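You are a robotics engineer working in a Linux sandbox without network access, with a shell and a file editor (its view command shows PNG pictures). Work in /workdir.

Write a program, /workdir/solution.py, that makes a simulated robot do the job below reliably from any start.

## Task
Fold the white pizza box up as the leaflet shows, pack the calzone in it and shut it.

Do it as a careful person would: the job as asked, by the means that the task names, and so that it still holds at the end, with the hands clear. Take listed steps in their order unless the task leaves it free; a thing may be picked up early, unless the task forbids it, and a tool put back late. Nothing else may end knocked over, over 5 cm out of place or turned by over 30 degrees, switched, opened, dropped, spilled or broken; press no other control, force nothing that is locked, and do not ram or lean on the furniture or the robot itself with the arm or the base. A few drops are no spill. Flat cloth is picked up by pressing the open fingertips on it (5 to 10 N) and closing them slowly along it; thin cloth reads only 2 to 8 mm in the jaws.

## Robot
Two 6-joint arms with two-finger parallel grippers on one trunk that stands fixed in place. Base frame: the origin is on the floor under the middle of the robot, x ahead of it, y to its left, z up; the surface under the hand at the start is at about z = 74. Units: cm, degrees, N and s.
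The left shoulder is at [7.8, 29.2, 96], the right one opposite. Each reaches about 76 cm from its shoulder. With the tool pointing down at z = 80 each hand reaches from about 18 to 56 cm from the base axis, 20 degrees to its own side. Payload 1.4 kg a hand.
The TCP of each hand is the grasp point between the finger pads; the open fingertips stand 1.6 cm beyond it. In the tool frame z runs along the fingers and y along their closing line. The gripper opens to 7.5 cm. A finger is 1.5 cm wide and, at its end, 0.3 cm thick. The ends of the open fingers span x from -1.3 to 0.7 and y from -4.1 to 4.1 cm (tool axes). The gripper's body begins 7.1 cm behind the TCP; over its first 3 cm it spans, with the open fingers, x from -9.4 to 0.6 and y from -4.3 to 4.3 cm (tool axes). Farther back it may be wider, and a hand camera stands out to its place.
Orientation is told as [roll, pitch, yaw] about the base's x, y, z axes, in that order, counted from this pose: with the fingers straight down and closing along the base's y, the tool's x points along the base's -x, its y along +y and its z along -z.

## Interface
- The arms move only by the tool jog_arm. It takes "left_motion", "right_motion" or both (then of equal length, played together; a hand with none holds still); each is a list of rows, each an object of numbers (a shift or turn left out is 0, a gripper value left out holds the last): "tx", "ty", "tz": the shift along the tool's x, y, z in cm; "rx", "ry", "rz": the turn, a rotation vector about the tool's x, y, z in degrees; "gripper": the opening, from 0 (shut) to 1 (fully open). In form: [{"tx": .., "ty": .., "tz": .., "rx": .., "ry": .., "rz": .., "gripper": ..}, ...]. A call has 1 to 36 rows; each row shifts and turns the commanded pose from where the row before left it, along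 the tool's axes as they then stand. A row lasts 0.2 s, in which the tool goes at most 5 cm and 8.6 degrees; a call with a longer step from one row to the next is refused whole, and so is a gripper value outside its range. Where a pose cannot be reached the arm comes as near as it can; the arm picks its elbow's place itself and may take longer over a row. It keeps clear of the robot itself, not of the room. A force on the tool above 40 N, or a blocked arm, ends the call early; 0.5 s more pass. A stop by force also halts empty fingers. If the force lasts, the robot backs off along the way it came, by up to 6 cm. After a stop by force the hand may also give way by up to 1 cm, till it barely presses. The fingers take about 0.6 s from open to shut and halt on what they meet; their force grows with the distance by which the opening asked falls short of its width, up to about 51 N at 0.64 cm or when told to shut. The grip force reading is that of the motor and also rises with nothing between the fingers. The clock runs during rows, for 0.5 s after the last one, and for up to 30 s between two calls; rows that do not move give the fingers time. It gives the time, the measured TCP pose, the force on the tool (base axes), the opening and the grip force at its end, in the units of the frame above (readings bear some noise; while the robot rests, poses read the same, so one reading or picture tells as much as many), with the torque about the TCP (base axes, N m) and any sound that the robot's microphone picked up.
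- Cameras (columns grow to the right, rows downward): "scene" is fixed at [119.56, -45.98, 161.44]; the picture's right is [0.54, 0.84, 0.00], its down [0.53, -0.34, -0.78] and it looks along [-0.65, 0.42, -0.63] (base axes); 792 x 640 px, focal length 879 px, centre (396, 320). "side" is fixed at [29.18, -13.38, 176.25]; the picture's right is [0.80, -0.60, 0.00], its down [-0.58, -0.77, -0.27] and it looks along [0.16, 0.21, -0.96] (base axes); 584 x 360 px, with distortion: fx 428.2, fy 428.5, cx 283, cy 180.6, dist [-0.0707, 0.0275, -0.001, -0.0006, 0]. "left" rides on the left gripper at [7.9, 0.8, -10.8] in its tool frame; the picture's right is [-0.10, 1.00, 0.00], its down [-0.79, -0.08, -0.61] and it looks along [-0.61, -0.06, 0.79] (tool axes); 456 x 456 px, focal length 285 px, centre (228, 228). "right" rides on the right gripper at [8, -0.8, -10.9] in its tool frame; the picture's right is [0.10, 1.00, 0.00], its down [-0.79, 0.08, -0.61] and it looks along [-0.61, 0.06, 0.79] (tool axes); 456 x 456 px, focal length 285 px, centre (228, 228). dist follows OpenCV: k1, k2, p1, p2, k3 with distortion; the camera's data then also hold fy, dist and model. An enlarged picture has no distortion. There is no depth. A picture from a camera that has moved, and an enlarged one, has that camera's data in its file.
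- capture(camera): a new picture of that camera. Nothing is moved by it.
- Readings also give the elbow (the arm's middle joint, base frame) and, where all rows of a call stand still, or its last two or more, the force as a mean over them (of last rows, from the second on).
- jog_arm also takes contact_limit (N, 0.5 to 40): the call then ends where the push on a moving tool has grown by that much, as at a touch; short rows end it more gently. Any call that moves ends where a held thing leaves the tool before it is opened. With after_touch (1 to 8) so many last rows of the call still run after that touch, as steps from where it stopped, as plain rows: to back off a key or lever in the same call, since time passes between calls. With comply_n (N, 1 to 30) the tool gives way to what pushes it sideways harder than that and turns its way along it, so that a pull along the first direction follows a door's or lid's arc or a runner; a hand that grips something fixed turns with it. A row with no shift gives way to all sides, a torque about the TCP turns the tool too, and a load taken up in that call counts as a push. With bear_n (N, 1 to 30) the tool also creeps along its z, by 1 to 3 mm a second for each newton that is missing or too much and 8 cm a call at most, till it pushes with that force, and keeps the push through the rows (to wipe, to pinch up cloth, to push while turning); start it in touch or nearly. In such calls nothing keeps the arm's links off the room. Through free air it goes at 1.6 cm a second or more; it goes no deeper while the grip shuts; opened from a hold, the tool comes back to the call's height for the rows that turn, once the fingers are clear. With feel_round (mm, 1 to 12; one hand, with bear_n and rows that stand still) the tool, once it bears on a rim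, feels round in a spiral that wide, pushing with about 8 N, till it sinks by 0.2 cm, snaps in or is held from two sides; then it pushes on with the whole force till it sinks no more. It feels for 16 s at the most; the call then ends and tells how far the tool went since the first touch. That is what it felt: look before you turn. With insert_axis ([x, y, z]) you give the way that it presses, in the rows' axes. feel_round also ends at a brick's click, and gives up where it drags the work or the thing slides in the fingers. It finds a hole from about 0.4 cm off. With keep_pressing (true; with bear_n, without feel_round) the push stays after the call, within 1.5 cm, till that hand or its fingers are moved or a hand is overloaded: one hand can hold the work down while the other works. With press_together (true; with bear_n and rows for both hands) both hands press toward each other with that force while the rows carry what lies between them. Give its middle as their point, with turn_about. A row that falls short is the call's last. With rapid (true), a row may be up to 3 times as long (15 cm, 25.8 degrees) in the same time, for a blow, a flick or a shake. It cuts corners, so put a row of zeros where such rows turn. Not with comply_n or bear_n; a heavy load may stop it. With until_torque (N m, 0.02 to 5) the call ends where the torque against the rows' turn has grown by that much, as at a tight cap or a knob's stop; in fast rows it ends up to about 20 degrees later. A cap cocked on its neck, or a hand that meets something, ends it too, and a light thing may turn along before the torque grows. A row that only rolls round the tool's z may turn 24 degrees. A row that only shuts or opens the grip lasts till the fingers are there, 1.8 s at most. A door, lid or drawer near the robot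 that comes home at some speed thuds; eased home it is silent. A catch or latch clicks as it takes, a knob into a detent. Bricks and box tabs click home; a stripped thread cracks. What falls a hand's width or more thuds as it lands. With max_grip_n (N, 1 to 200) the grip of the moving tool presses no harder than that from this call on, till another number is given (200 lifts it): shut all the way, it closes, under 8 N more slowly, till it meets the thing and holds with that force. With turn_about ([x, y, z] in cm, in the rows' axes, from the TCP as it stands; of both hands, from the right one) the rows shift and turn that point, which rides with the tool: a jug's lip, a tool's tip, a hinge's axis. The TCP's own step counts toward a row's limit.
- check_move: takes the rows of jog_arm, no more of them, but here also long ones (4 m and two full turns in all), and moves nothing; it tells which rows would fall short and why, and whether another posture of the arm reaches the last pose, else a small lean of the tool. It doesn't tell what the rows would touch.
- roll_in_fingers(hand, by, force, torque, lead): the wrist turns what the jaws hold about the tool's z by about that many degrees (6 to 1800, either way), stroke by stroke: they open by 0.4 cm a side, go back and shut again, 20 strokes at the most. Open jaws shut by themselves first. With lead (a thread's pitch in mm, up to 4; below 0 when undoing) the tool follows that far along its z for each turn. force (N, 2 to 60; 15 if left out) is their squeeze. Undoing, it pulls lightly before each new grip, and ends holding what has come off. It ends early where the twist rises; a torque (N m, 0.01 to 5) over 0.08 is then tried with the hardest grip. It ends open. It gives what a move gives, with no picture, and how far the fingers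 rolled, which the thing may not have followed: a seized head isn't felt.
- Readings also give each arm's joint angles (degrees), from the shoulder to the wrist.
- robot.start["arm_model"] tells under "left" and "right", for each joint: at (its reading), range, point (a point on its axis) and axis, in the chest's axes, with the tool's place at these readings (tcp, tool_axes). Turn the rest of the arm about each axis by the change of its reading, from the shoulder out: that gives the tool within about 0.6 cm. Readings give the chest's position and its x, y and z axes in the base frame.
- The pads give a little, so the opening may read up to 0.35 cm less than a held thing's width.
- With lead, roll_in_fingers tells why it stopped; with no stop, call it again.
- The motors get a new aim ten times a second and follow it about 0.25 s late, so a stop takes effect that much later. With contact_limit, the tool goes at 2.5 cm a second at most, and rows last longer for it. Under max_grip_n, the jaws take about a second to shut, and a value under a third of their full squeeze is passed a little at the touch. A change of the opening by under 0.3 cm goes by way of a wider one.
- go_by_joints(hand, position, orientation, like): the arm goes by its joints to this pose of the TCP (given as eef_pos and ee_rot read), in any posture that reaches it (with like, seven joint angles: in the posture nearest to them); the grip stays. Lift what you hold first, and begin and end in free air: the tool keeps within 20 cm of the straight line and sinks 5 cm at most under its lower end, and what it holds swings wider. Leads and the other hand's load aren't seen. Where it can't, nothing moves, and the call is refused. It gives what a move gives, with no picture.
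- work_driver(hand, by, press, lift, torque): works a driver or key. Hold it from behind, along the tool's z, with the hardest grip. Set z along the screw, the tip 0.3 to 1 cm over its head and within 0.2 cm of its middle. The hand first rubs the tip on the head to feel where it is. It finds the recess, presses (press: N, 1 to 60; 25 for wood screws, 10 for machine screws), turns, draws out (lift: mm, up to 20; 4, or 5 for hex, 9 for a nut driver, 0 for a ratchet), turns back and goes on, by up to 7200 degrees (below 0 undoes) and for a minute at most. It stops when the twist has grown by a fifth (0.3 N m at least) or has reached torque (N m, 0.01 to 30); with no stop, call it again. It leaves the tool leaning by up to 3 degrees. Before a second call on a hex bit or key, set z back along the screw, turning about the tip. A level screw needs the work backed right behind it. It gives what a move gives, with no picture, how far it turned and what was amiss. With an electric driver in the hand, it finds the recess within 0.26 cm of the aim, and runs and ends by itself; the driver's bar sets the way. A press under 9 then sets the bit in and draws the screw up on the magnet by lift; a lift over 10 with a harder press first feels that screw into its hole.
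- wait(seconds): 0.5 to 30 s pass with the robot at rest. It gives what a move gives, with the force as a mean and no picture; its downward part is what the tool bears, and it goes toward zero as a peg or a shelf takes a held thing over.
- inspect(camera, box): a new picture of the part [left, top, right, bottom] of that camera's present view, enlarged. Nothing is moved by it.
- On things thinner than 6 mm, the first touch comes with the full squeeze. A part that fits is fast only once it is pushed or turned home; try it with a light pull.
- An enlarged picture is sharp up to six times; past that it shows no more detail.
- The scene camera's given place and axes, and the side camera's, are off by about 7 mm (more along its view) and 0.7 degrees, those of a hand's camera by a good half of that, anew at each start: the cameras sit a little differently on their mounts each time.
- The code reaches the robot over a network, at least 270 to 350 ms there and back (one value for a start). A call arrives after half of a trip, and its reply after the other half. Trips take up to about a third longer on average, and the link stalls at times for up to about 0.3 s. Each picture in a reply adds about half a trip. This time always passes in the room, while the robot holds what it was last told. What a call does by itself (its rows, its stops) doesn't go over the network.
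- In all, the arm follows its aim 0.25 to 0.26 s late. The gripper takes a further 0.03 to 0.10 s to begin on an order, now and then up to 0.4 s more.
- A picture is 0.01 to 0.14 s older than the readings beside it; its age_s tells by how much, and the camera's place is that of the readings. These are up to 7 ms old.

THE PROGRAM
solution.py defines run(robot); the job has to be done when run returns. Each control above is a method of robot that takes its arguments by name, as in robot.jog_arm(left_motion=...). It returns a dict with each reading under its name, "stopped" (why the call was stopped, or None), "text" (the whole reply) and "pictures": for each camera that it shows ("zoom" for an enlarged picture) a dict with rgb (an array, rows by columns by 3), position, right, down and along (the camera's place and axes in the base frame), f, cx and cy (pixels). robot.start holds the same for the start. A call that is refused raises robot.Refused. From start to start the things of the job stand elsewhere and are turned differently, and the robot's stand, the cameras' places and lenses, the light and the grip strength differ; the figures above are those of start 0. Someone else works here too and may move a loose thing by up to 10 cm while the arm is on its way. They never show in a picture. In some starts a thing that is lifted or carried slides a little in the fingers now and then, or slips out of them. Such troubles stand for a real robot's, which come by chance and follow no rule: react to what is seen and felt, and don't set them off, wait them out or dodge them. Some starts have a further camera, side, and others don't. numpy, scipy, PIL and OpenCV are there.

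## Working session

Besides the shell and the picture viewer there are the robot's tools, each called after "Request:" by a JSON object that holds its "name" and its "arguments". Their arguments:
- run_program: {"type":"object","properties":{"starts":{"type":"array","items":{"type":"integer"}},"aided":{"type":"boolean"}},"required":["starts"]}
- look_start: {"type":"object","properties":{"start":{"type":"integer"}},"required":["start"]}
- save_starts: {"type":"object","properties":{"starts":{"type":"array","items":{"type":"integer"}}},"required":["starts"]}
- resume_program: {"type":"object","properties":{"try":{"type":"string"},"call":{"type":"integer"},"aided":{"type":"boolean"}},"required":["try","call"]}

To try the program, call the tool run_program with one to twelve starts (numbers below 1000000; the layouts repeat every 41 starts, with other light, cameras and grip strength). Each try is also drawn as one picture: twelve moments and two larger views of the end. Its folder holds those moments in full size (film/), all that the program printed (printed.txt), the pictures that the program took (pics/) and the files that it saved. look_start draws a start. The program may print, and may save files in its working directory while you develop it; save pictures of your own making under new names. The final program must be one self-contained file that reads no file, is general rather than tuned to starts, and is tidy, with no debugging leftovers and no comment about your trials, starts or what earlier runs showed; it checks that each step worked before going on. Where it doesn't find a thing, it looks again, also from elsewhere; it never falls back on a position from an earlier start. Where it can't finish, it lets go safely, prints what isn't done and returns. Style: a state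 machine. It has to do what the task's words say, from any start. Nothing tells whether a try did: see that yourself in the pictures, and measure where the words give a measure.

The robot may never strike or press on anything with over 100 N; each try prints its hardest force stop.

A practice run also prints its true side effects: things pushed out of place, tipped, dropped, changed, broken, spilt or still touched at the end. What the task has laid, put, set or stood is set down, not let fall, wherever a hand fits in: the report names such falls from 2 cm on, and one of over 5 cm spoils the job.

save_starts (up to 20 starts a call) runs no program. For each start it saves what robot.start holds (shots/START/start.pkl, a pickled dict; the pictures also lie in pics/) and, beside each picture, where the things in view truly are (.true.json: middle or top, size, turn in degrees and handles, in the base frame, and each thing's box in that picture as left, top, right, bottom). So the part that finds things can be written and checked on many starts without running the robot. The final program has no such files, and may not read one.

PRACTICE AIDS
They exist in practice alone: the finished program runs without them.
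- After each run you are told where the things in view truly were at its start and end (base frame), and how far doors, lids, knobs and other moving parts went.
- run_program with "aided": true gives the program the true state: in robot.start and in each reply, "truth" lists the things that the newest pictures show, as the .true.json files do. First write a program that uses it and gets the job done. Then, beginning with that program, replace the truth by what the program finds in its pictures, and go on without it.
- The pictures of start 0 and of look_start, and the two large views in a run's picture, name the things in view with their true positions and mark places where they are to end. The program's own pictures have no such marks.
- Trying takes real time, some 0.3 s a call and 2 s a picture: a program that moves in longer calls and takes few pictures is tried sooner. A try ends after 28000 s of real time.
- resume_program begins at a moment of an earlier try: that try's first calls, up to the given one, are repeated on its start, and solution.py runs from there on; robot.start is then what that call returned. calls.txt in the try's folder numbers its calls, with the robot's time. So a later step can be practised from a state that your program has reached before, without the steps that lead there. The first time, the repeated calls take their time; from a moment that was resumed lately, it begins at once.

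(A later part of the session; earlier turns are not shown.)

```bash
cd /workdir; cp solution.py sol_116.py; cp -r src src_116; head -8 runs/116_start33/printed.txt | cut -c1-220; tail -n +150 runs/116_start33/calls.txt | cut -c1-150 | awk 'NR%3==0' | head -30; cat src/j_work.py
```

```text
Trouble while raising the side walls: a hand was stopped: stopped in row 2 (right hand): the arm was blocked; the commanded pose is now the measured one
Trouble while raising the side walls: a hand was stopped: stopped in row 2 (right hand): the arm was blocked; the commanded pose is now the measured one
Trouble while raising the side walls: a hand was stopped: stopped in row 1 (right hand): the arm was blocked (hand on something outside); the commanded pose is now the measured one
Trouble while raising the side walls: the arms cannot move the box from there
Trouble while raising the side walls: the arms cannot move the box from there
Trouble while raising the side walls: the arms cannot move the box from there
Trouble while raising the side walls: the arms cannot move the box from there
Trouble while raising the side walls: the arms cannot move the box from there
152 293.7 s jog_arm
155 297.1 s jog_arm
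158 300.8 s capture
161 302.5 s inspect
164 306.7 s capture
167 312.0 s jog_arm
170 319.4 s jog_arm
173 321.0 s inspect
176 326.1 s jog_arm
179 330.3 s jog_arm
182 333.9 s jog_arm
185 337.4 s capture
188 339.2 s inspect
191 342.2 s inspect
194 345.7 s capture
197 349.2 s capture
200 350.9 s inspect
203 354.4 s inspect
206 358.1 s capture
209 361.9 s capture
212 363.5 s inspect
215 367.3 s inspect
218 370.8 s capture
221 375.1 s capture
224 376.8 s inspect
227 382.8 s inspect
230 386.8 s capture
233 390.7 s capture
236 392.5 s inspect
239 396.7 s inspect


# ---------------------------------------------------------------- looking and doing

LOOKOUTS = np.array([(swing, -22, 100, 85, 90, 0) for swing in (0, -40, -20, 20)], float)
# The line of sight, in a hand camera's axes, to the part of its picture that the fingers leave free.
FREE_SIGHT = unit([0, -0.36, 1])


def mirrored(q, hand):
    return q * [1 if hand == 'left' else -1, 1, 1, 1, 1, 1]


def shut_jaws(pose, gap=0.0):
    return pose._replace(gap=gap)


class Worker(Bench):
    """The bench with eyes: it finds things, and aims each stroke by what it sees just before."""

    def __init__(self, robot):
        super().__init__(Hands(robot))
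        self.eyes = Eyes(self.hands)
        self.handled = []

    def lookout(self, posture):
        """Both arms go to a posture that is high and near their shoulders; gives their pictures from there."""
        for hand in HANDS:
            self.hands.settle(hand)
        paths = {hand: [Pose(*arm.pose(q), JAWS, NO_FORCE) for q in np.linspace(self.hands.joints(hand), mirrored(posture, hand), 9)[1:]]
                 for hand, arm in self.arms.items()}
        trouble = self.hands.play(paths, 4.5)
        if trouble:
            raise Trouble(f'the arms were stopped: {trouble}')
        return [self.eyes.take(hand) for hand in HANDS]

    def outlooks(self, hand, targets, distances, most=40):
        """Plans for a hand to have one of the targets in the free part of its camera's picture."""
        axes = attitudes((0, 20, 40), 8, 12)
        position, camera = self.eyes.mounted(hand, np.zeros(3), axes)
        tips = np.array([target - position - camera @ FREE_SIGHT * distance for target in targets for distance in distances])
        axes = np.tile(axes, (len(tips), 1, 1))
        tips = tips.reshape(-1, 3)
        high = tips[:, 2] > TABLE + HOVER
        ways = Ways(tips[high, None], axes[high, None], np.zeros(1), np.zeros((1, 3)), self.random.random(high.sum()))
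        room = [block._replace(half=block.half + 2) for block in self.things + self.box.blocks()]
        return feasible(self.arms[hand], ways, room, [], most=most)

    def in_sight(self, plan, points):
        """Which of these points the camera has in the free part of its picture at a plan's start."""
        position, axes = self.eyes.mounted(plan.hand, *plan.path[0][:2])
        local = (points - position) @ axes
        x, y = (local[:, :2] / np.maximum(local[:, 2:], 0.01)).T
        return (np.abs(x) < 0.76) & (y > -0.76) & (y < np.minimum(np.abs(x) - 0.25, 0.3))

    def view_from_elsewhere(self, box, names, views):
        """A hand's picture of some panels, from another side than these views."""
        target = np.concatenate([box.outline(name) for name in names]).mean(0)
        sides = unit(np.array([view.position for view in views if view.camera in HANDS] + [target - Z]) - target)

        def merit(plan):
            position = self.eyes.mounted(plan.hand, *plan.path[0][:2])[0]
            edges = edges_of(box, position, NAMES if 'base' in names else names)
            return (np.sqrt(edges.weights @ self.in_sight(plan, edges.points)) * min(1 - (sides @ unit(position - target)).max(), 0.15)
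                    / (1 + np.abs(plan.q[0] - self.hands.joints(plan.hand)).max() / 200))

        plans = [plan for hand in HANDS for plan in self.outlooks(hand, [target], (22, 30), 25)]
        if not plans:
            raise Trouble('no hand can look at the box')
        plan = max(plans, key=merit)
        self.make_way(plan)
        self.approach(plan)
        return self.eyes.take(plan.hand, self.screens)

    @property
    def screens(self):
        """What may stand between a camera and the box."""
        return leaflet_blocks(self.leaflet) + self.contents

    def fixed_views(self, box, margin):
        points = box.rim()
        return [self.eyes.take(camera, self.screens, points + unit(points - box.middle) * margin) for camera in self.eyes.fixed]

    def look(self, expected, loose=()):
        """Find the box, which should be as expected but for its loose creases; look from elsewhere until that is sure."""
        self.unpin()
        self.box, self.handled = expected, loose
        views = [self.eyes.take(hand, self.screens) for hand in HANDS] + self.fixed_views(expected, 3)
        fit = self.eyes.locate(views, expected, loose)
        if 'base' in fit.unsure:
            views = views[:2] + self.fixed_views(expected, 14)
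            fit = self.eyes.search(views, expected, loose)
        for _ in range(3):
            if not fit.unsure:
                break
            if 'base' not in fit.unsure:
                self.box = fit.box
            views.append(self.view_from_elsewhere(self.box, fit.unsure, views))
            fit = self.eyes.search(views, expected, loose) if 'base' in fit.unsure else self.eyes.locate(views, expected, loose, fit.box)
        if 'base' in fit.unsure:
            raise Trouble('the box is not to be seen')
        self.box, self.handled = fit.box, []

    def aim(self, plan, ways):
        """With a hand at a plan's start, see that the box is still there; gives the plan's path for the box as it is."""
        def changed(fit):
            change = np.abs(numbers_of(fit.box) - numbers_of(self.box))
            return 'base' in fit.unsure or change.max() > 15 or np.linalg.norm(change[:2]) > 1.5

        views = [self.eyes.take(plan.hand, self.screens)]
        fit = self.eyes.locate(views, self.box, shift=0.4)
        if fit.unsure or changed(fit):
            views += [self.eyes.take(OTHER[plan.hand], self.screens)] + self.fixed_views(self.box, 3)
            fit = self.eyes.locate(views, self.box, shift=0.4)
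        if changed(fit):
            raise Trouble('the box is not as it was')
        self.box = fit.box
        view, first = views[0], plan.path[1]
        astray = view.slack[3:] + np.cross(np.radians(view.slack[:3]), first.tip - view.pivot)
        return nearest_path(ways(self.box), first, -astray)

    def arrange(self, rate):
        """Take the box, if need be, to a place for which rate(box, limit) is low."""
        for _ in range(3):
            goal = self.better_place(rate)
            if not goal:
                return
            for _ in range(5):
                if self.move_box(self.roads().to(goal)):
                    break
            if rate(self.box, np.inf) < EASY + 2:
                return

    def move_box(self, road):
        """Take the box along a road as far as one hold allows. Tells whether that was all the way."""
        for count in sorted({min(len(road), count) for count in (20, 16, 13, 10, 8, 6, 5, 4, 3, 2)} - {1}, reverse=True):
            plans = self.carry_plans(road[:count]) or self.slide_plans(road[:count])
            if plans and max(plan.cost for plan in plans) < 3 + 18 / count:
                (self.slide if len(plans) > 1 else self.carry)(plans)
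                self.look(road[count - 1])
                return count == len(road)
        if len(road) > 1:
            raise Trouble('the arms cannot move the box from there')
        return True

    def carry(self, plans):
        plan, = plans
        self.make_way(plan)
        self.approach(plan)
        self.hold_wall(plan.hand, self.aim(plan, self.carried(plan)))

    def hold_wall(self, hand, path):
        """Grip a standing wall, take it along a path and let go of it."""
        self.hands.move(hand, path[1:2], 2)
        self.hands.move(hand, path[2:3] * 5 + path[3:-2], 1.5, max_grip_n=30)
        self.hands.move(hand, path[-2:-1] * 4 + path[-1:], 2)
        self.hands.settle(hand)

    def carried(self, plan):
        """A plan's ways as they are for a box that lies a little differently."""
        middle = self.box.middle
        return lambda box: plan.ways._replace(tips=plan.ways.tips + box.middle - middle)

    def slide(self, plans):
        self.make_way(plans[0])
        for plan in plans:
            self.approach(plan)
        self.aim(plans[0], self.carried(plans[0]))
        self.press_along({plan.hand: plan.path for plan in plans})

    def press_along(self, paths):
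        """The hands come down on something flat, slide it along their paths and go up again."""
        def play(part, pace):
            if self.hands.play({hand: path[part] for hand, path in paths.items()}, pace):
                raise Trouble('a hand was stopped while sliding')

        for part, pace in ((slice(1, 2), 3), (slice(2, 4), 1.5)):
            for hand in paths:
                self.hands.settle(hand)
            play(part, pace)
        self.hands.track({hand: with_drag(path[3:-2]) for hand, path in paths.items()}, free=Z)
        play(slice(-2, None), 3)
        for hand in paths:
            self.hands.settle(hand)

    def glance(self, posture=None):
        """Pictures of the table from all cameras, with the arms as they stand or at a lookout."""
        for hand in HANDS * (posture is not None):
            self.travel(hand, mirrored(posture, hand), JAWS)
        inward, distance = self.edge
        beyond = np.array([inward * (distance - a) + np.cross(inward, Z) * b + Z * TABLE
                           for a in range(0, 60, 4) for b in range(-100, 101, 4)])
        return [self.eyes.take(camera).without([beyond]) for camera in (*self.eyes.fixed, *HANDS)]

    def see_board(self, views, span):
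        """Find the serving board near its last place. Tells whether these views show it."""
        board = find_board([view.without([], self.box.blocks()) for view in views], self.board, span)
        self.board = self.board if board is None else board
        return board is not None

    def locate_board(self):
        """Find the serving board from two lookouts at least, so that no arm or shadow misleads."""
        views = self.glance(LOOKOUTS[2])
        for posture in LOOKOUTS[[3, 0]]:
            views += self.glance(posture)
            if self.see_board(views, 28):
                return
        raise Trouble('the serving board is not to be seen')

    def drag(self, goal):
        """Slide the serving board to a place."""
        plans, was = self.drag_plans(goal), self.board
        if not plans:
            raise Trouble('no arm can slide the serving board')
        plan = plans[0]
        self.make_way(plan)
        self.approach(plan)
        if not self.see_board(self.glance(), 5) or np.linalg.norm((self.board - was)[:2]) > 2.5:
            raise Trouble('the serving board is not as it was')
        self.press_along({plan.hand: nearest_path(drag_ways(way_to(self.board, goal)), plan.path[1], 0)})
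        self.board = goal

    def begin(self, stroke, *later):
        """Get ready for stroke(box): the box within reach for it and later ones, one hand holding it if need be.

        Gives the other hand, which is then at the stroke's start, its path, and the path of the one that holds.
        """
        hands, held = self.hands, None
        self.arrange(partial(self.rate, (stroke, *later)))
        _, work, pin = self.choose(stroke(self.box))
        if work is None:
            raise Trouble('the arms do not reach there')
        self.make_way(pin or work)
        if pin:
            self.approach(pin)
            pin.path = held = self.aim(pin, lambda box: stroke(box).pins)
            hands.move(pin.hand, held[1:2])
            hands.settle(pin.hand)
            self.pin = pin
            hands.move(pin.hand, held[2:4], 1.5)
        self.approach(work)
        path = self.aim(work, lambda box: stroke(box).ways)
        touched = stroke(self.box).touched
        self.handled = ['front wall'] if 'front wall' in touched else ['back wall'] if 'lid' in touched else touched
        return work.hand, path, held

    def come_down(self, hand, path):
        self.hands.move(hand, path[1:2])
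        self.hands.settle(hand)

    def break_crease(self, name):
        """Pinch a flat panel's edge up; after each try in vain, in another style."""
        hands, flat, style = self.hands, self.box.angles[name], PINCHES[self.strokes['pinch', name] % len(PINCHES)]
        hand, path, _ = self.begin(partial(pinch, name=name, style=style))
        self.come_down(hand, path)
        hands.move(hand, [path[2], path[3], path[3]], 1.0)
        hands.move(hand, [shut_jaws(pose) for pose in path[3:4] * 5 + path[4:8]], style.pace, max_grip_n=style.grip)
        hands.move(hand, [path[7]._replace(force=path[7].force * 0.3)] * 5 + path[8:], 2.5, max_grip_n=FULL_GRIP)
        hands.settle(hand)
        self.look(self.box.folded({name: 22}), [name])
        self.strokes['pinch', name] += self.box.angles[name] < flat + 4

    def sweep(self, stroke, name, hold, rest):
        """Fold a panel well past where it is to rest, hold it there, and let it spring back."""
        hands = self.hands
        hand, path, _ = self.begin(stroke)
        self.come_down(hand, path)
        hands.move(hand, path[2:5], 1.0)
        hands.track({hand: path[5:]})
        hands.wait(hold)
        back = [pose._replace(force=NO_FORCE, tip=pose.tip - unit(pose.force) * 0.3) for pose in path[:6:-1]]
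        hands.move(hand, back + path[:1], 1.8)
        hands.settle(hand)
        self.look(self.box.folded({name: rest}), carried_by(name))

    def let_go(self):
        """Take both hands out of whatever they are in, and up."""
        for hand in sorted(HANDS, key=lambda hand: bool(self.pin and self.pin.hand == hand)):
            gap = self.hands.opening(hand)
            self.hands.settle(hand, gap + 1.5 if gap > 0.15 else 0)
            here = self.hands.goal[hand]
            rise = TABLE + HOVER + 1.5 - here.tip[2]
            if rise > 2:
                out = here._replace(tip=here.tip - here.axes[:, 2] * min(rise, 3))
                self.hands.play({hand: [here] * 4 + [out, out._replace(tip=np.r_[out.tip[:2], here.tip[2] + rise])]}, 2, max_grip_n=FULL_GRIP)
                self.hands.settle(hand)
        self.pin = None


def nearest_path(ways, pose, shift):
    """Of some ways, the one whose second pose is nearest to this, shifted."""
    axes = np.broadcast_to(ways.axes, ways.tips.shape + (3,))
    k = np.argmin(np.linalg.norm(ways.tips[:, 1] - pose.tip, axis=-1) + 10 * np.linalg.norm(axes[:, 1] - pose.axes, axis=(1, 2)))
    return [Pose(*pose) for pose in zip(ways.tips[k] + shift, axes[k], ways.gaps, ways.forces)]
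```

View /workdir/runs/116_start33/film.png

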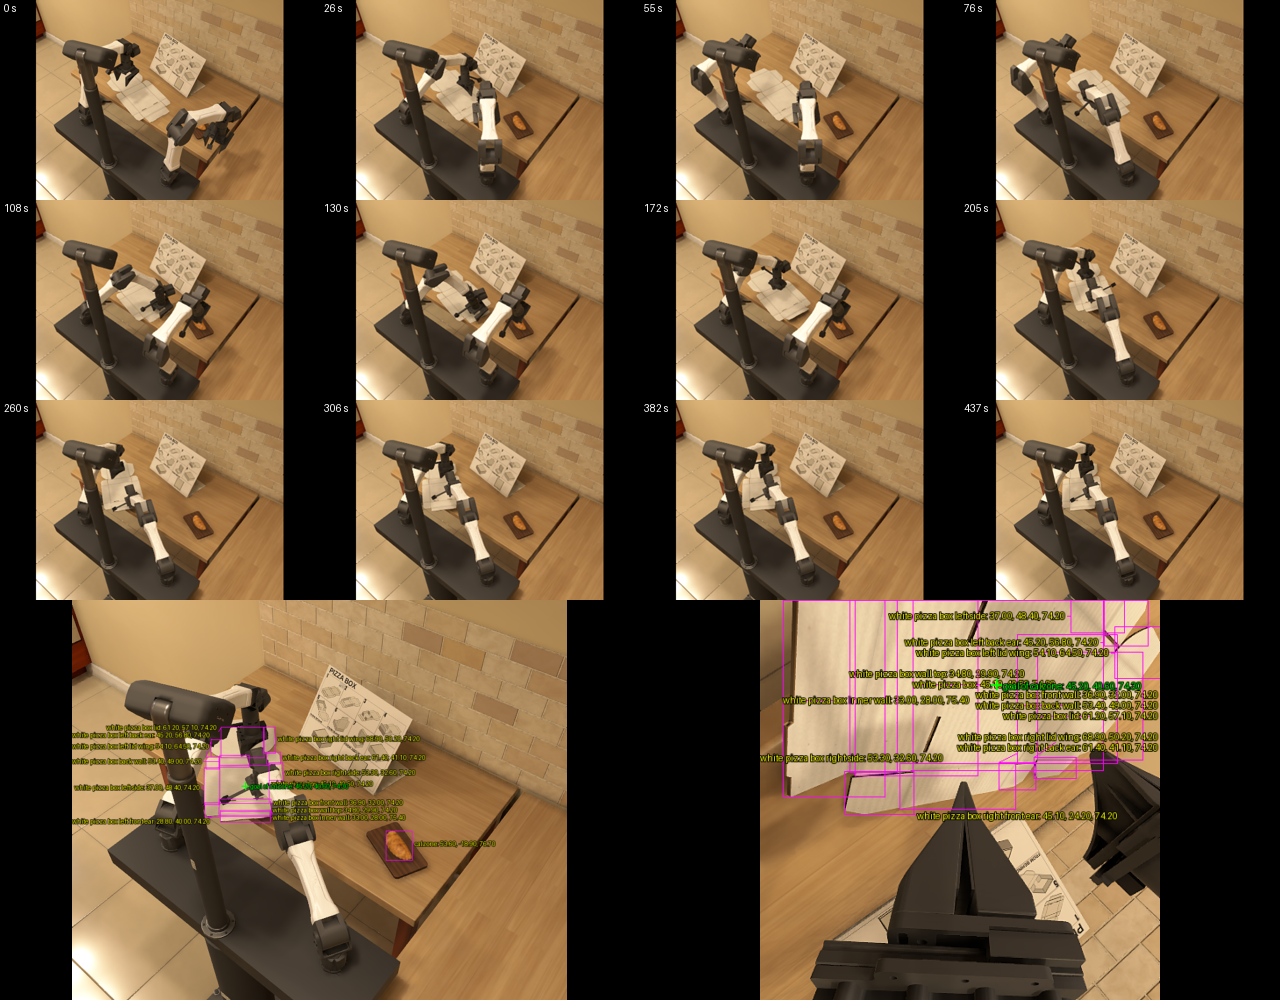

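View /workdir/runs/116_start38/film.png

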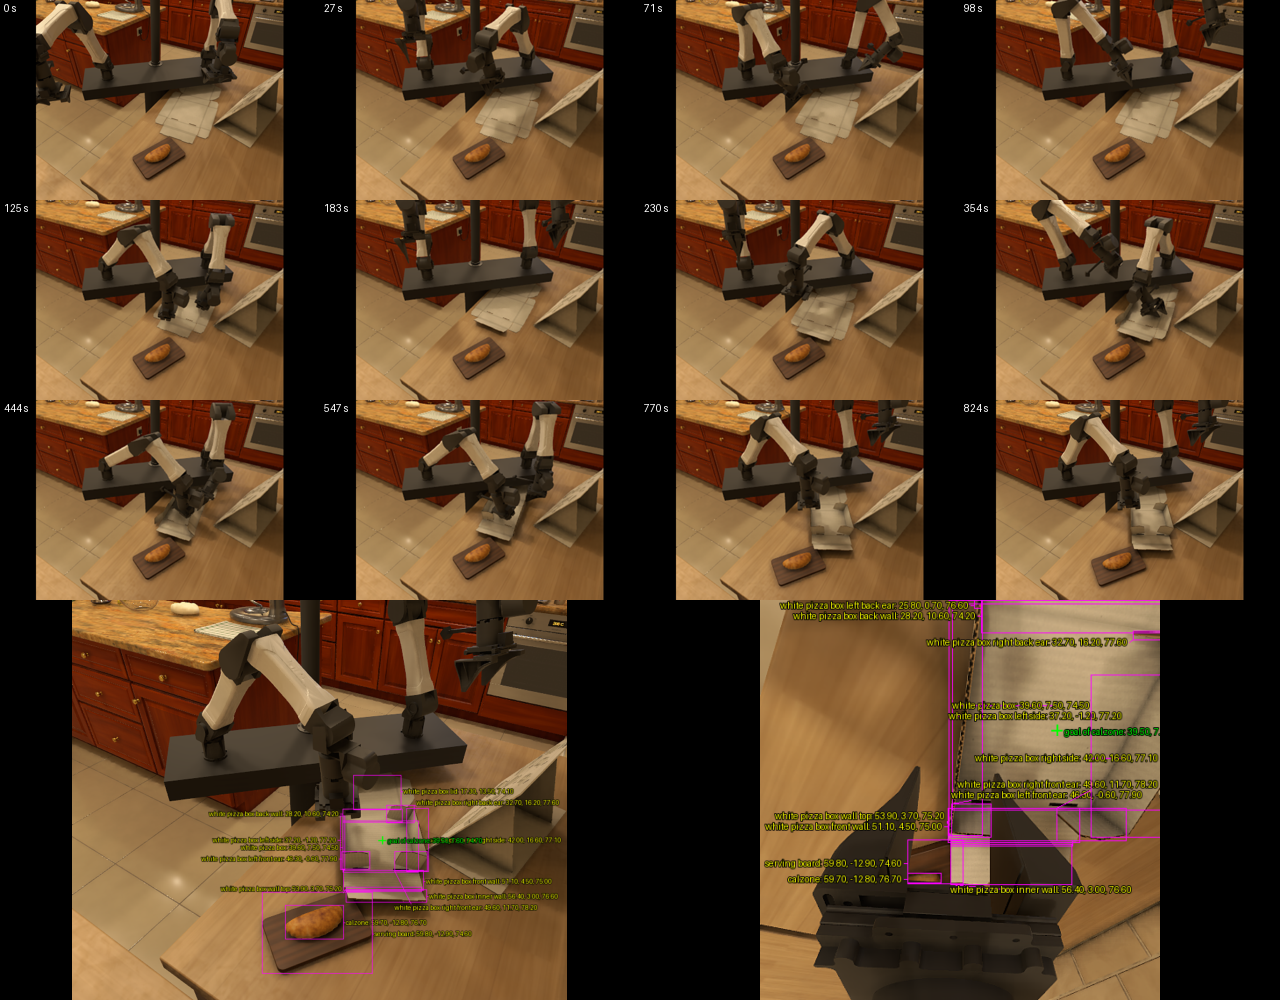

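```bash
cd /workdir; cat src/f_work.py; sed -n '1,130p' src/k_job.py
```

```text
# ---------------------------------------------------------------- working with one hand while the other holds

PIN_FORCE = 16.0
SLIDE_FORCE = 9.0
HOVER = 8.5
EASY, HARD = 5.5, 13
PARKING = np.array([(swing, -22, 100, 70, 90, 0) for swing in (0, 20, 40, 60, 80)], float)
# The box before a stroke, the ways to do it, the ways to hold the card down meanwhile, the panels that the
# fingers may touch, the room that those sweep, and the points under which the table has to be.
Stroke = namedtuple('Stroke', 'box ways pins touched swept borne near', defaults=[()])


def pin_ways(spots, costs):
    """Shut fingers come down on one of some spots of the card and press on it."""
    axes = attitudes((0, 20, 40), 8, 6)
    tips = spots[:, None] + Z * bulge(axes, -Z)[:, None]
    tips = tips[:, :, None] + Z * np.array([HOVER, 3, 0, 0])[:, None]
    cost = np.asarray(costs)[:, None] + (lean_of(axes) / 35) ** 2
    return Ways(tips.reshape(-1, 4, 3), np.tile(axes, (len(spots), 1, 1))[:, None], np.zeros(4),
                -Z * np.array([0, 0, 0, PIN_FORCE])[:, None], cost.ravel())


def carry_ways(road, name, angle):
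    """The jaws take a standing wall, hold it at an angle and draw the box along a road by it."""
    heights = np.r_[HOVER - 2.5, 0, 0, [0.4] * (len(road) - 1), 0, 0, HOVER - 2.5][:, None]
    gaps = np.r_[4, 4, [0] * (len(road) + 1), 3, 3]
    places, tilts, flips = np.array(list(itertools.product((0, -3.5, 3.5), range(-40, 41, 10), (1, -1)))).T[..., None]
    taken = road[0].folded({name: np.clip(angle, road[0].angles[name] - 12, road[0].angles[name] + 12)})
    stops = [taken] * 3 + [box.folded({name: angle}) for box in road[1:] + road[-1:] * 3]
    axes, shifts = (np.array(part) for part in zip(*(box.frame(name) for box in stops)))
    hinge, out = PANELS[name].hinge, PANELS[name].out
    along = np.cross(out, Z)
    tips = shifts + apply(axes, (hinge + out * 2.6 + along * places)[:, None]) + Z * heights
    axes = axes @ tool(along * sin(tilts) - out * cos(tilts), Z * flips)[:, None]
    return Ways(tips, axes, gaps, np.zeros((len(stops), 3)), ((places / 5) ** 2 + (tilts / 35) ** 2)[:, 0])


class Bench:
    """Both arms at work on the box, among the things that are to stay as they are."""

    def __init__(self, hands):
        self.hands, self.arms = hands, hands.arms
        self.box = self.leaflet = self.board = self.home = self.edge = self.pin = None
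        self.contents, self.strokes = [], Counter()
        self.setbacks, self.random = 0, np.random.default_rng(0)

    def whims(self, count):
        """Random costs that make the choices differ after a setback."""
        return 0.7 * self.setbacks * self.random.random(count)

    @property
    def things(self):
        return leaflet_blocks(self.leaflet) + board_blocks(self.board)

    @property
    def displacement(self):
        """How far the serving board is from where it stood before it was slid aside."""
        return 0 if self.home is None else np.linalg.norm((self.board - self.home)[:2])

    def travel(self, hand, end, gap, grip=FULL_GRIP, polite=True, load=0.0):
        """Take a hand, and a load of some size, to a posture; the other makes way if it has to and can."""
        hands, arm, other = self.hands, self.arms[hand], OTHER[hand]
        card = [block._replace(half=block.half + load) for block in self.box.blocks()]

        def find(margin):
            return route(arm, hands.joints(hand), end, gap, self.things, card, hands.shells(other), margin)

        stops = find(3.0)
        if stops is None and polite and not (self.pin and self.pin.hand == other):
            self.park(other, arm.shells(np.linspace(hands.joints(hand), end, 6), gap), False)
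            stops = find(3.0)
        stops = stops or find(1.5) or find(0.3)
        if stops is None:
            raise Trouble(f'no clear way for the {hand} arm')
        path, last = [], hands.joints(hand)
        for stop in stops:
            count = int(np.abs(stop - last).max() / 3) + 2
            path += [Pose(*arm.pose(q), gap, NO_FORCE) for q in np.linspace(last, stop, count)[1:]]
            last = stop
        hands.settle(hand)
        hands.move(hand, thinned(path), 4.5, max_grip_n=grip)
        hands.settle(hand)

    def park(self, hand, shells, polite=True):
        """Draw an arm up and back, well clear of these shells of the other."""
        if self.pin and self.pin.hand == hand:
            self.unpin()
        arm, gap = self.arms[hand], self.hands.goal[hand].gap
        places = PARKING * [1 if hand == 'left' else -1, 1, 1, 1, 1, 1]
        room = np.minimum(arm_gap(arm.shells(places, gap)[:, None], shells).min(1) - 6,
                          clearance(arm.balls(places, gap), self.things, self.box.blocks()))
        place = places[np.argmax(np.minimum(room, 3) - np.abs(places[:, 0]) / 60)]
        if np.abs(self.hands.joints(hand) - place).max() > 8:
            self.travel(hand, place, gap, polite=polite)

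    def approach(self, plan):
        self.travel(plan.hand, plan.q[0], plan.path[0].gap)

    def on_table(self, points):
        """How far points lie inside the table's near edge."""
        return points @ self.edge[0] - self.edge[1]

    def roads(self):
        return Roads(self.box, self.leaflet, self.board, self.on_table)

    def choose(self, stroke):
        """The cost of a stroke, the best plan for it, and that for the hand that holds the card down."""
        best, card = (np.inf, None, None), stroke.box.blocks(stroke.touched)
        borne = self.on_table(stroke.borne).min(-1) > 1
        if not borne.any():
            return best
        ways = stroke.ways._replace(cost=np.where(borne, stroke.ways.cost + self.whims(len(stroke.ways.cost)), np.inf))
        if stroke.pins:
            tipping = (self.on_table(stroke.pins.tips[:, -1]) < 2) & (stroke.pins.forces[-1, 2] < 0)
            holds = stroke.pins._replace(cost=np.where(tipping, np.inf, stroke.pins.cost))
        for hand in HANDS:
            works = feasible(self.arms[hand], ways, self.things, card, stroke.swept, 30)
            if works and works[0].cost < best[0]:
                choice = (works[0].cost, works[0], None)
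                if stroke.pins:
                    pins = feasible(self.arms[OTHER[hand]], holds, self.things, stroke.near or stroke.box.blocks(), most=600)
                    moments = np.arange(len(stroke.pins.gaps) - len(stroke.ways.gaps), len(stroke.pins.gaps))
                    choice = best_pair(works, pins, np.maximum(moments, 3))
                best = min(best, choice, key=lambda choice: choice[0])
        return best

    def better_place(self, rate):
        """The best place for the box, by rate(box, limit) and the effort to take it there; None if it may stay."""
        best, goal = rate(self.box, np.inf), None
        if best < EASY:
            return None
        roads = self.roads()
        efforts = roads.efforts + self.whims(len(roads.efforts)) + np.maximum(-roads.room, 0) * 2 + 1
        tried = np.where(roads.efforts > 0, roads.apart(self.box), 0)
        for spacing in (0.75, 0.4):
            for k in np.argsort(efforts):
                if efforts[k] + 1 >= best:
                    break
                if tried[k] >= spacing:
                    tried = np.minimum(tried, roads.apart(roads.box(k)))
                    cost = rate(roads.box(k), best - efforts[k]) + efforts[k]
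                    if cost < best:
                        best, goal = cost, roads.box(k)
            if best > HARD and self.aside() is not None:
                raise Cramped('the serving board is in the way')
            if np.isfinite(best):
                return goal
        raise Trouble('there is no place for the box where the arms reach it')

    def rate(self, strokes, box, limit):
        """The cost of the hardest of these strokes on a box, as far as it is under the limit.

        Once it is packed, the box has to keep out of the serving board's way home.
        """
        if self.contents and self.home is not None and not self.board_passes(self.home, box.folded(SHUT)):
            return np.inf
        worst = 0
        for stroke in strokes:
            worst = max(worst, self.choose(stroke(box))[0])
            if worst >= limit:
                break
        return worst

    def carry_plans(self, road):
        """A plan for one hand to draw the box along a road by a standing wall."""
        plans = []
        for name in ('left side', 'right side', 'front wall'):
            if abs(self.box.angles[name] - 90) < 24:
                eared = all(self.box.angles[ear] > 60 for ear in carried_by(name)[1:])
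                ways = carry_ways(road, name, 89 if self.box.latched else 95 if eared else 84)
                ways = ways._replace(cost=ways.cost + self.whims(len(ways.cost)))
                plans += [plan for hand in HANDS for plan in feasible(self.arms[hand], ways, self.things, [])
                          if clears(plan, road[:1] * 2 + road[-1:] * 2, [name, 'wall top', 'inner wall'])]
        return sorted(plans, key=lambda plan: plan.cost)[:1]

    def make_way(self, plan):
        """Park the other arm if it is near the path of this plan."""
        if arm_gap(plan.shells, self.hands.shells(OTHER[plan.hand])).min() < 7:
            self.park(OTHER[plan.hand], plan.shells)

    def slide_plans(self, road):
        """Plans for both hands to press on the card, well apart, and take it along a road."""
        stops = road[:1] * 3 + road + road[-1:] * 2
        heights = np.r_[HOVER, 3, [0] * (len(road) + 2), HOVER]
        forces = -Z * SLIDE_FORCE * np.r_[0, 0, 0, [1] * len(road), 0, 0][:, None]
        axes = attitudes((0, 20, 40), 8, 6)
        spots = np.array(list(itertools.product((-4.5, 0, 4.5), (-5, 0, 5))) + [
            (u, v) for v, name in ((-12, 'front wall'), (12, 'back wall')) for u in (-4, 4)
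            if abs(self.box.angles[name]) < 4])
        tracks = np.stack([box.at(*spots.T, CARD) for box in stops], 1)
        tracks = tracks[self.on_table(tracks).min(1) > 2]
        tips = (tracks + Z * heights[:, None])[:, None] + Z * bulge(axes, -Z)[:, None, None]
        ways = Ways(tips.reshape(-1, len(stops), 3), np.tile(axes, (len(tracks), 1, 1))[:, None], np.zeros(len(stops)),
                    forces, np.tile((lean_of(axes) / 35) ** 2, len(tracks)))
        plans = [[with_strain(plan) for plan in feasible(self.arms[hand], ways, self.things, [], most=150) if clears(plan, stops)]
                 for hand in HANDS]
        if not all(plans):
            return None
        left, right = (np.array([plan.balls[2, 0] for plan in side]) for side in plans)
        apart = np.linalg.norm(left[:, None] - right, axis=-1)
        cost, *pair = best_pair(*plans, np.arange(len(stops)), np.where(apart > 9, np.maximum(4 - apart / 4, 0) ** 2, np.inf))
        return pair if np.isfinite(cost) else None

    def board_passes(self, goal, box):
        """Whether the serving board can be slid straight to a place, past a box."""
        way = way_to(self.board, goal)
        rims = np.c_[way[:, :2], [TABLE] * len(way)][:, None] + (BOARD_SHAPE.points - Z) @ inverse(turn(Z, way[:, 2]))
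        room = np.min([self.on_table(rims), block_gap(rims, leaflet_blocks(self.leaflet) + box.blocks()),
                       floor_gap(rims, BEAM)], (0, 2))
        return room.min() >= min(room[0], 2)

    def drag_plans(self, goal):
        """Plans to slide the serving board to a place; the best comes first."""
        if not self.board_passes(goal, self.box):
            return []
        ways = drag_ways(way_to(self.board, goal))
        ways = ways._replace(cost=ways.cost + self.whims(len(ways.cost)))
        plans = [plan for arm in self.arms.values()
                 for plan in feasible(arm, ways, leaflet_blocks(self.leaflet), self.box.blocks(), most=20)]
        return sorted(map(with_strain, plans), key=lambda plan: plan.cost)

    def aside(self):
        """A place for the serving board that is out of the box's way but within easy reach, or None."""
        if self.strokes['board'] > 2 or self.displacement > 8:
            return None
        shifts = np.array([level(heading) * length for heading in range(0, 360, 20) for length in (12, 16, 20, 24)])
        gains = sum(np.linalg.norm((self.board + shifts - place)[:, :2], axis=1) - np.linalg.norm((self.board - place)[:2])
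                    for place in (self.box.middle, self.leaflet))
        for shift in shifts[np.argsort(-gains)][:(gains > 16).sum()]:
            goal = self.board + shift
            for plan in self.drag_plans(goal)[:1]:
                picks = feasible(plan.arm, pick_ways(Lie(np.r_[goal[:2], TABLE + BOARD], goal[2])), [], [], most=1)
                if picks and max(plan.cost, picks[0].cost) < 3:
                    return goal
        return None

    def unpin(self):
        if self.pin:
            pin, self.pin = self.pin, None
            if arm_gap(pin.shells, self.hands.shells(OTHER[pin.hand])).min() < ARM_ROOM:
                self.pin = pin
                self.park(OTHER[pin.hand], pin.shells)
                self.pin = None
            self.hands.play({pin.hand: pin.path[2::-1]})
            self.hands.settle(pin.hand)


def clears(plan, stops, touched=()):
    """Whether an arm that moves with the box from stop to stop is clear of its other panels, at both ends."""
    return all((block_gap(plan.balls[k], stops[k].blocks(touched)) - RADII).min() > 0.2 for k in (1, -2))


def with_drag(path):
    """A path for sliding, with the force that the table's friction takes."""
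    return [pose._replace(force=pose.force - unit(pose.tip - last.tip) * 0.5 * pose.force[2])
            for last, pose in zip(path, path[1:])]


def with_strain(plan):
    """A plan for sliding, with the cost of the strain that friction puts on the joints."""
    forces = [pose.force for pose in with_drag(plan.path[3:-2])]
    plan.cost += 0.4 * max(np.abs(plan.arm.strain(plan.q[4:-2], forces)).max() - 5, 0) ** 2
    return plan


def way_to(board, goal):
    """The serving board's places on its way to a goal."""
    return np.linspace(board, np.r_[goal[:2], board[2] + wrap(goal[2] - board[2], 180)], 7)


def thinned(path):
    """Every pose of a dense path that a row at full speed would end on."""
    kept = [path[0]]
    for pose, after in zip(path[1:], path[2:]):
        if Hands.rows_for(kept[-1], after, 4.5) > 1:
            kept.append(pose)
    return kept + path[-1:]


# ---------------------------------------------------------------- the job

EARS = [f'{side} {end} ear' for end in ENDS for side in SIDES]
WINGS = [f'{side} lid wing' for side in SIDES]
SIDE_WALLS = [f'{side} side' for side in SIDES]
RAISED = {'front wall': 51, 'wall top': 3, 'inner wall': 27}
SPRUNG = {'front wall': 52, 'wall top': 36, 'inner wall': 76}
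AJAR = {'back wall': 42, 'lid': 19}
CREASED = 18
SOFT_GRIP = 5
# What each state is to bring about, and how often it may be entered.
STATES = {
    'survey': ('finding the blank, the leaflet and the board', 3),
    'calibrate': ('measuring the arms against the blank', 3),
    'crease_front': ('creasing the inner wall', 14),
    'raise_sides': ('raising the side walls', 32),
    'fold_ears': ('folding the ears in', 20),
    'square_sides': ('setting the side walls upright', 20),
    'raise_front': ('raising the front wall', 8),
    'roll_front': ('rolling the inner wall in and latching it', 9),
    'fold_flap': ('folding the flap of the lid', 14),
    'fold_wings': ('folding the wings of the lid', 32),
    'raise_lid': ('raising the back wall and the lid', 7),
    'pack': ('packing the calzone', 16),
    'shut_lid': ('shutting the lid', 7),
    'press_lid': ('pressing the lid home', 8),
    'return_board': ('putting the serving board back', 7),
    'finish': ('clearing the hands', 4),
    'move_board': ('sliding the serving board aside', 9),
    'recover': ('getting clear and finding the box again', 25)}
ASIDES = ('move_board', 'recover')


class Job(Worker):
    """The state machine. Each state takes one step, looks at the outcome and names the state that follows."""

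    def __init__(self, robot):
        super().__init__(robot)
        self.views, self.interrupted = [], 'survey'

    def run(self, state='survey'):
        visits = Counter()
        while state:
            visits[state] += 1
            if visits[state] > STATES[state][1]:
                return self.give_up(self.interrupted if state in ASIDES else state)
            before = self.box
            try:
                following = getattr(self, state)()
            except (Trouble, self.hands.robot.Refused, ValueError, IndexError) as trouble:
                print(f'Trouble while {STATES[state][0]}: {trouble}')
                self.interrupted = self.interrupted if state in ASIDES else state
                self.setbacks += 1
                following = 'move_board' if isinstance(trouble, Cramped) else 'recover'
            if 'recover' not in (state, following):
                in_vain = state == following and np.abs(numbers_of(self.box) - numbers_of(before))[3:].max() < 5
                self.setbacks = self.setbacks + 0.35 if in_vain else 0
            state = following
        print('The box is folded, the calzone is in it and the lid is shut.')

    def give_up(self, state):
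        with suppress(Trouble, self.hands.robot.Refused):
            self.let_go()
        left = list(STATES)[list(STATES).index(state):-3] or [state]
        print('Not done: ' + '; '.join(STATES[name][0] for name in left) + '.')

    def recover(self):
        self.let_go()
        if self.edge:
            self.look(self.box, self.handled)
        return self.interrupted

    def move_board(self):
        """Make room for the box; the board is put back at the end."""
        self.locate_board()
        self.home = self.board if self.home is None else self.home
        goal = self.aside()
        if goal is None:
            return self.interrupted
        self.strokes['board'] += 1
        self.drag(goal)
        return 'move_board'

    def survey(self):
        """Find the blank and what stands round it, from more lookouts if the first are not enough."""
        views = []
        for k, posture in enumerate(LOOKOUTS):
            views += self.lookout(posture)
            if k in (0, 3):
                views += [self.eyes.take(camera) for camera in self.eyes.fixed]
            self.box = self.eyes.find_blank(views) if k else None
            if self.box and self.find_things(views):
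                self.views = views
                return 'calibrate'
        raise Trouble('they are not all to be seen')

    def find_things(self, views):
        views = [view.without(map(self.box.outline, NAMES)) for view in views]
        self.leaflet, self.board = find_leaflet(views), find_board(views)
        return self.leaflet is not None and self.board is not None

    def calibrate(self):
        """Each hand looks at the blank from many sides, which tells how its arm and its camera err."""
        views, targets = self.views, self.box.at(np.array([0, -9, 9, 0, 0]), np.array([0, 0, 0, -12, 18]))
        points = edges_of(self.box, self.box.middle + Z * 99).points
        for hand in HANDS:
            plans = [plan for plan in self.outlooks(hand, targets, (24, 32), 300) if self.in_sight(plan, points).sum() > 70]
            for plan in tour(plans, self.hands.joints(hand), 8):
                with suppress(Trouble):
                    self.make_way(plan)
                    self.approach(plan)
                    views.append(self.eyes.take(hand, self.screens))
                    self.box = self.eyes.align(views, views[-1:], self.box)
                    for each in HANDS:
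                        self.hands.settle(each)
        views = [view for view in views if self.eyes.shows(view, self.box)]
        if min(sum(view.camera == hand for view in views) for hand in HANDS) < 4 or not self.find_things(views):
            return 'survey'
        self.box = self.eyes.align(views, [], self.box)
        self.edge = find_edge([view.without(map(self.box.outline, NAMES), self.things) for view in views], self.box, self.leaflet[2] + 90)
        self.views = []
        return 'crease_front' if self.edge else 'survey'

    def crease_front(self):
        """The inner wall's edge is bent up now, while a hand still has room to pinch it."""
        if sum(self.box.angles[name] for name in FRONT) > CREASED:
            return 'raise_sides'
        self.break_crease('inner wall')
```

```bash
cd /workdir; ls runs/116_start33 runs/116_start33/film; ls runs/116_start33/pics | wc -l; ls runs/116_start33/pics | head -8; f=$(ls runs/116_start33/pics/*.json | sed -n 9p); cat $f | head -c 900; echo; cat replay.py | head -40; cat mock.py; sed -n '/^class Roads/,$p' src/e_plan.py; sed -n '130,202p' src/k_job.py
```

```text
runs/116_start33:
calls.txt
film
film.png
pics
printed.txt
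solution.py

runs/116_start33/film:
00_0s.png
01_26s.png
02_55s.png
03_76s.png
04_108s.png
05_130s.png
06_172s.png
07_205s.png
08_260s.png
09_306s.png
10_382s.png
11_437s.png
342
000_left.json
000_left.png
000_right.json
000_right.png
000_scene.json
000_scene.png
000_side.json
000_side.png
{"position": [11.23, 26.27, 115.15], "right": [0.7053, 0.7082, 0.0318], "down": [0.3867, -0.4218, 0.8201], "along": [0.5942, -0.5661, -0.5713], "f": 285.3, "cx": 228.0, "cy": 228.0, "age_s": 0.03}
"""Re-run the perception on the views that a run saved."""
from off import *
import json, glob, sys
from PIL import Image
def records(file):
    with open(file,'rb') as f:
        while True:
            try: yield pickle.load(f)
            except EOFError: return
def files(folder): return sorted((f[:-4] for f in glob.glob(folder+'/pics/*.png') if '/000_' not in f),key=lambda f:int(f.split('/')[-1].split('_')[0]))
def load(folder,r,offset=0):
    st=pickle.load(open(folder+'/start.pkl','rb')); e=eyes_at(st); e.errors={k:v.copy() for k,v in r['errors'].items()}; e.relax([]); views=[]; fs=files(folder)
    for t in r['taken']:
        e.hands.reply=t['reply']; f=fs[t['pic']-1+offset]
        assert f.endswith(t['camera'] if t['camera'] in HANDS else 'zoom')
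        views.append(e.view_of(t['camera'],{**json.load(open(f+'.json')),'rgb':np.array(Image.open(f+'.png').convert('RGB'))},t['blocks']))
    return e,views
def offset_of(folder):
    rs=[t for r in records(folder+'/views.pkl') for t in r['taken']]; fs=files(folder)
    return max(range(0,len(fs)-rs[-1]['pic']+1),key=lambda o:sum(fs[t['pic']-1+o].endswith(t['camera'] if t['camera'] in HANDS else 'zoom') for t in rs))
def short(k): return ''.join(w[0] for w in k.split())
def errs(box,r):
    d=numbers_of(box)-r['true']; d[:3]-=r['gauge']; d[2]=wrap(d[2]); e=dict(zip(NAMES[1:],d[3:])); e['inner wall']+=e.pop('wall top')
    return d[:3],e
def line(box,r):
    d,e=errs(box,r); return (f'{d}' if np.abs(d[:2]).max()>.5 or abs(d[2])>1.5 else '')+''.join(f' {short(k)}{v:+.0f}' for k,v in e.items() if abs(v)>4.5)
"""Planning-only run of the whole job on the saved layouts."""
from off import *
import sys, builtins, types
LAY=pickle.load(open('layouts.pkl','rb'))
class Fake:
    class Refused(Exception): pass
    def __init__(s,n):
        s.start=start(n); s.r={k:v for k,v in s.start.items() if k.endswith(('angles','width'))}; s.arms={h:Arm(s.start,h) for h in HANDS}; s.t=0; s.calls=0; s.hold=False
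    def wait(s,seconds): s.t+=seconds; return {**s.r,'text':'','stopped':None}
    def jog_arm(s,**k):
        text=''
        for h,a in s.arms.items():
            rows=k.get(h+'_motion')
            if not rows: continue
            tip,R=a.pose(a.angles(s.r[h+'_joint angles'])); p=tcp(tip,R)
            for r in rows:
                assert np.linalg.norm([r['tx'],r['ty'],r['tz']])<=5 and np.linalg.norm([r['rx'],r['ry'],r['rz']])<=8.6
                p=p+R@[r['tx'],r['ty'],r['tz']]; R=R@from_vector([r['rx'],r['ry'],r['rz']])
            q,room=a.solve(p+TIP*R[:,2],R); full=np.zeros(7); full[JOINTS]=MIDDLE+a.signs*(q-MIDDLE)
            s.r[h+'_joint angles']=full; s.r[h+'_grip_width']=max(rows[-1]['gripper']*JAWS,5*(k.get('max_grip_n')==5)); n=len(rows)
            if k.get('max_grip_n')==4: text='heard: click, click'
            if k.get('max_grip_n') in (25,200) and rows[-1]['gripper']==0 and s.hold: s.r[h+'_grip_width']=1.0
            s.hold=k.get('max_grip_n')==25 or (s.hold and k.get('max_grip_n')==200 and rows[-1]['gripper']==0)
            if k.get('max_grip_n')==25: s.r[h+'_grip_width']=max(s.r[h+'_grip_width'],1.0)
        s.t+=n*.2+.9; s.calls+=1
        return {**s.r,'text':text,'stopped':None}
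class Mock(Job):
    def __init__(s,n):
        super().__init__(Fake(n)); lf,bd,ed,bx,cz=LAY[n]; s.log=[]
        s.leaflet=lf; s.board=np.r_[cz[:2],cz[2]]; s.edge=(ed[0],10.5 if n==19 else ed[1]+1); s.box=Box(bx,bx[2]); s.cz=Lie(np.r_[cz[:2],TABLE+BOARD],cz[2]); s.t0=time.process_time()
        s.eyes.take=lambda *a,**k:None; s.eyes.relax([])
        for h in HANDS: s.travel(h,mirrored(LOOKOUTS[0],h),0)
    def look(s,expected,loose=()):
        s.unpin(); s.box=expected
        if loose: s.log.append(''.join(w[0] for w in loose[0].split())+f':{s.cost:.0f}')
    def choose(s,k):
        r=super().choose(k); s.cost=r[0]; return r
    def aim(s,plan,ways): return nearest_path(ways(s.box),plan.path[1],0)
    def better_place(s,rate):
        t=time.process_time(); r=super().better_place(rate); t=time.process_time()-t
        if r: d=numbers_of(r)[:3]; s.log.append(f"[{d[0]:.0f},{d[1]:.0f},{d[2]:.0f} {t:.0f}s]")
        elif t>2: s.log.append(f'[stay {t:.0f}s]')
        return r
    def carry(s,p): s.log.append('C'+p[0].hand[0]); super().carry(p)
    def slide(s,p): s.log.append('S'); super().slide(p)
    def see_board(s,*a): return True
    def glance(s,*a): return []
    def drag(s,g):
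        s.log.append(f'DRAG{g.round()}'); super().drag(g)
        if s.cz.foot[2]>75: s.cz=Lie(np.r_[g[:2],TABLE+BOARD],g[2])
    def locate_calzone(s): return s.cz,[]
    def see_calzone(s,*a): return s.cz
    def pick_up(s,*a):
        r=super().pick_up(*a); s.cz=Lie(s.box.at(0,0,CARD),0); s.log.append('pick'); return r
    def recover(s):
        s.fails=getattr(s,'fails',0)+1
        if s.fails>4: raise KeyboardInterrupt
        return super().recover()
if __name__=='__main__':
  for n in map(int,sys.argv[1:]):
    m=Mock(n); core.print=lambda x:m.log.append('<'+x.replace('Trouble while ','')+'>')
    try: m.run('crease_front')
    except KeyboardInterrupt: pass
    print(n,f'cpu {time.process_time()-m.t0:.0f} sim {m.hands.robot.t:.0f} calls {m.hands.robot.calls}',' '.join(m.log).replace('The box is folded, the calzone is in it and the lid is shut.','DONE'),flush=True)
class Roads:
    """The places (x, y, yaw) that the box can be slid to, the effort that each takes, and the ways there.

    The room at a place is what the box has beyond a comfortable margin; it may fall short of that by TIGHT.
    """
    STEP = np.array([2, 2, 4])
    EFFORT = np.array([0.1, 0.1, 0.04])
    TIGHT = 2.4

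    def __init__(self, box, leaflet, board, on_table):
        start, self.angles = numbers_of(box)[:3], box.angles
        first = np.r_[(start[:2] - (18, -30)) // 2, 0].astype(int)
        places = start + (np.moveaxis(np.indices((26, 37, 90)), 0, -1) - first) * self.STEP
        floor = np.moveaxis(np.mgrid[-30:120, -80:90, TABLE:TABLE + 1], 0, -1)[:, :, 0]
        stand = Block(np.r_[leaflet[:2], TABLE], turn(Z, leaflet[2]), np.array([21, 9.5, 0]))
        plank, calzone = (floor_gap(floor, block) for block in board_blocks(board))
        middling = np.min([floor_gap(floor, stand) - 2, calzone - 2, 2 * (np.hypot(*floor.T[:2]).T - COLUMN - 2)], 0)
        rooms = np.float32([np.minimum(middling, plank - 1.6), middling,
                            np.minimum(middling, 2 * (floor_gap(floor, BEAM) - 1.5))])
        rim = (box.rim() - box.middle) @ inverse(turn(Z, places[0, 0, :, 2] - box.yaw))
        x, y = (np.int16(np.round(np.float32(places[..., k, None] - floor[0, 0, k]) + np.float32(rim[..., k]))) for k in (0, 1))
        middles = places * [1, 1, 0]
        room = np.min([rooms[np.digitize(rim[..., 2], (1.7, 3.5)), x, y].min(-1), on_table(middles) - 5,
                       on_table(middles + level(places[..., 2] + 90) * 7) - 7], 0)
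        free = room > min(room[tuple(first)] - 0.2, -self.TIGHT)
        self.places, self.room = places[free], room[free]
        numbers = np.where(free, np.cumsum(free).reshape(free.shape) - 1, -1)
        padded, links = np.pad(numbers, ((1, 1), (1, 1), (0, 0)), constant_values=-1), []
        for step in itertools.product((-1, 0, 1), repeat=3):
            ends = np.roll(padded, step, (0, 1, 2))[1:-1, 1:-1][free]
            effort = np.linalg.norm(step * self.STEP * self.EFFORT) * (1 + np.maximum(0.5 - self.room, 0) ** 2)
            links.append(np.c_[effort, ends, numbers[free]][ends >= 0])
        effort, *ends = np.concatenate(links).T
        graph = coo_matrix((effort, np.int32(ends)), shape=[free.sum()] * 2)
        self.efforts, self.before = dijkstra(graph, indices=numbers[tuple(first)], return_predecessors=True)

    def box(self, k):
        return Box(self.places[k], wrap(self.places[k, 2]), self.angles)

    def apart(self, box):
        """How far each place is from that of a box, as the effort of a straight move."""
        return np.linalg.norm(wrap(self.places - numbers_of(box)[:3]) * self.EFFORT, axis=1)

    def to(self, goal):
        """The box at each stop on the way to the place nearest to a goal."""
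        k, road = np.argmin(self.apart(goal) + 99 * np.isinf(self.efforts)), []
        while k >= 0:
            road, k = [self.box(k)] + road, self.before[k]
        return road
        self.break_crease('inner wall')
        return 'crease_front'

    def wanting(self, names, angle, ease):
        """Those of these creases that are not folded far enough; each stroke on one lowers the demand."""
        return [name for name in names if self.box.angles[name] < angle - ease * min(self.strokes[name], 3)]

    def one_of(self, names):
        """The first of these; after each setback, the next."""
        return names[int(self.setbacks) % len(names)]

    def fold(self, name, stroke, top, hold, rest):
        """One more pinch or sweep on a panel. Where the finger has slipped off before, it goes in deeper."""
        slips = min(self.strokes['slip', name], 2)
        if self.box.angles[name] < CREASED + 4.5 * slips:
            self.break_crease(name)
        else:
            self.sweep(partial(stroke, name=name, top=top + 3 * min(self.strokes[name], 3), lap=1.2 + 0.45 * slips), name, hold, rest)
            self.strokes[name if self.box.angles[name] > rest - 20 else ('slip', name)] += 1

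    def raise_sides(self):
        names = self.wanting(SIDE_WALLS, 86, 4)
        if not names:
            return 'fold_ears'
        self.fold(self.one_of(sorted(names, key=lambda name: -round(self.box.angles[name] / 10))), side_sweep, 162, 25, 89)
        return 'raise_sides'

    def fold_ears(self):
        names, hands = self.wanting(EARS, 88, 3), self.hands
        if not names:
            return 'square_sides'
        name = self.one_of(sorted(names, key=lambda name: self.choose(ear_sweep(self.box, name))[0]))
        hand, path, _ = self.begin(partial(ear_sweep, name=name, lean=65 - 4 * min(self.strokes['jam', name], 2)))
        self.come_down(hand, path)
        hands.track({hand: path[2:3] * 2}, 6)
        hands.move(hand, path[3:5])
        self.come_down(hand, path[4:])
        hands.move(hand, path[6:8], 1.0)
        if not hands.track({hand: path[8:-2]}, 4, jam=2):
            self.strokes['jam', name] += 1
            raise Trouble('an ear has jammed')
        hands.wait(15)
        hands.move(hand, path[-2:], 1.5)
        hands.settle(hand)
        self.strokes[name] += 1
        self.look(self.box.folded({PANELS[name].parent: 78, name: 92}), [PANELS[name].parent, name])
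        return 'fold_ears'

    def square_sides(self):
        """A side wall that leans out holds its ear too high for the inner wall to roll over it."""
        for name in SIDE_WALLS:
            if self.box.angles[name] < 87 - 3 * self.strokes['upright', name]:
                hand, path, _ = self.begin(partial(uprighting, name=name))
                self.hold_wall(hand, path)
                self.strokes['upright', name] += 1
                self.look(self.box.folded({name: 90}), [name])
                return 'square_sides'
        return 'raise_front'

    def raise_front(self):
        hands = self.hands
        if self.box.angles['front wall'] > 35:
            return 'roll_front'
        hand, path, _ = self.begin(front_raise, lambda box: front_roll(box.folded(RAISED)))
        self.come_down(hand, path)
        hands.move(hand, path[2:5], 1.0)
        hands.track({hand: path[5:]})
        hands.wait(10)
        end = path[-1]._replace(force=NO_FORCE)
        hands.move(hand, [end._replace(tip=end.tip + Z * up - self.box.v * out) for up, out in ((1.5, 1), (3, 4), (3, 8))], 1.5)
        hands.settle(hand)
        self.look(self.box.folded(RAISED), ['front wall'])
        return 'raise_front'
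```

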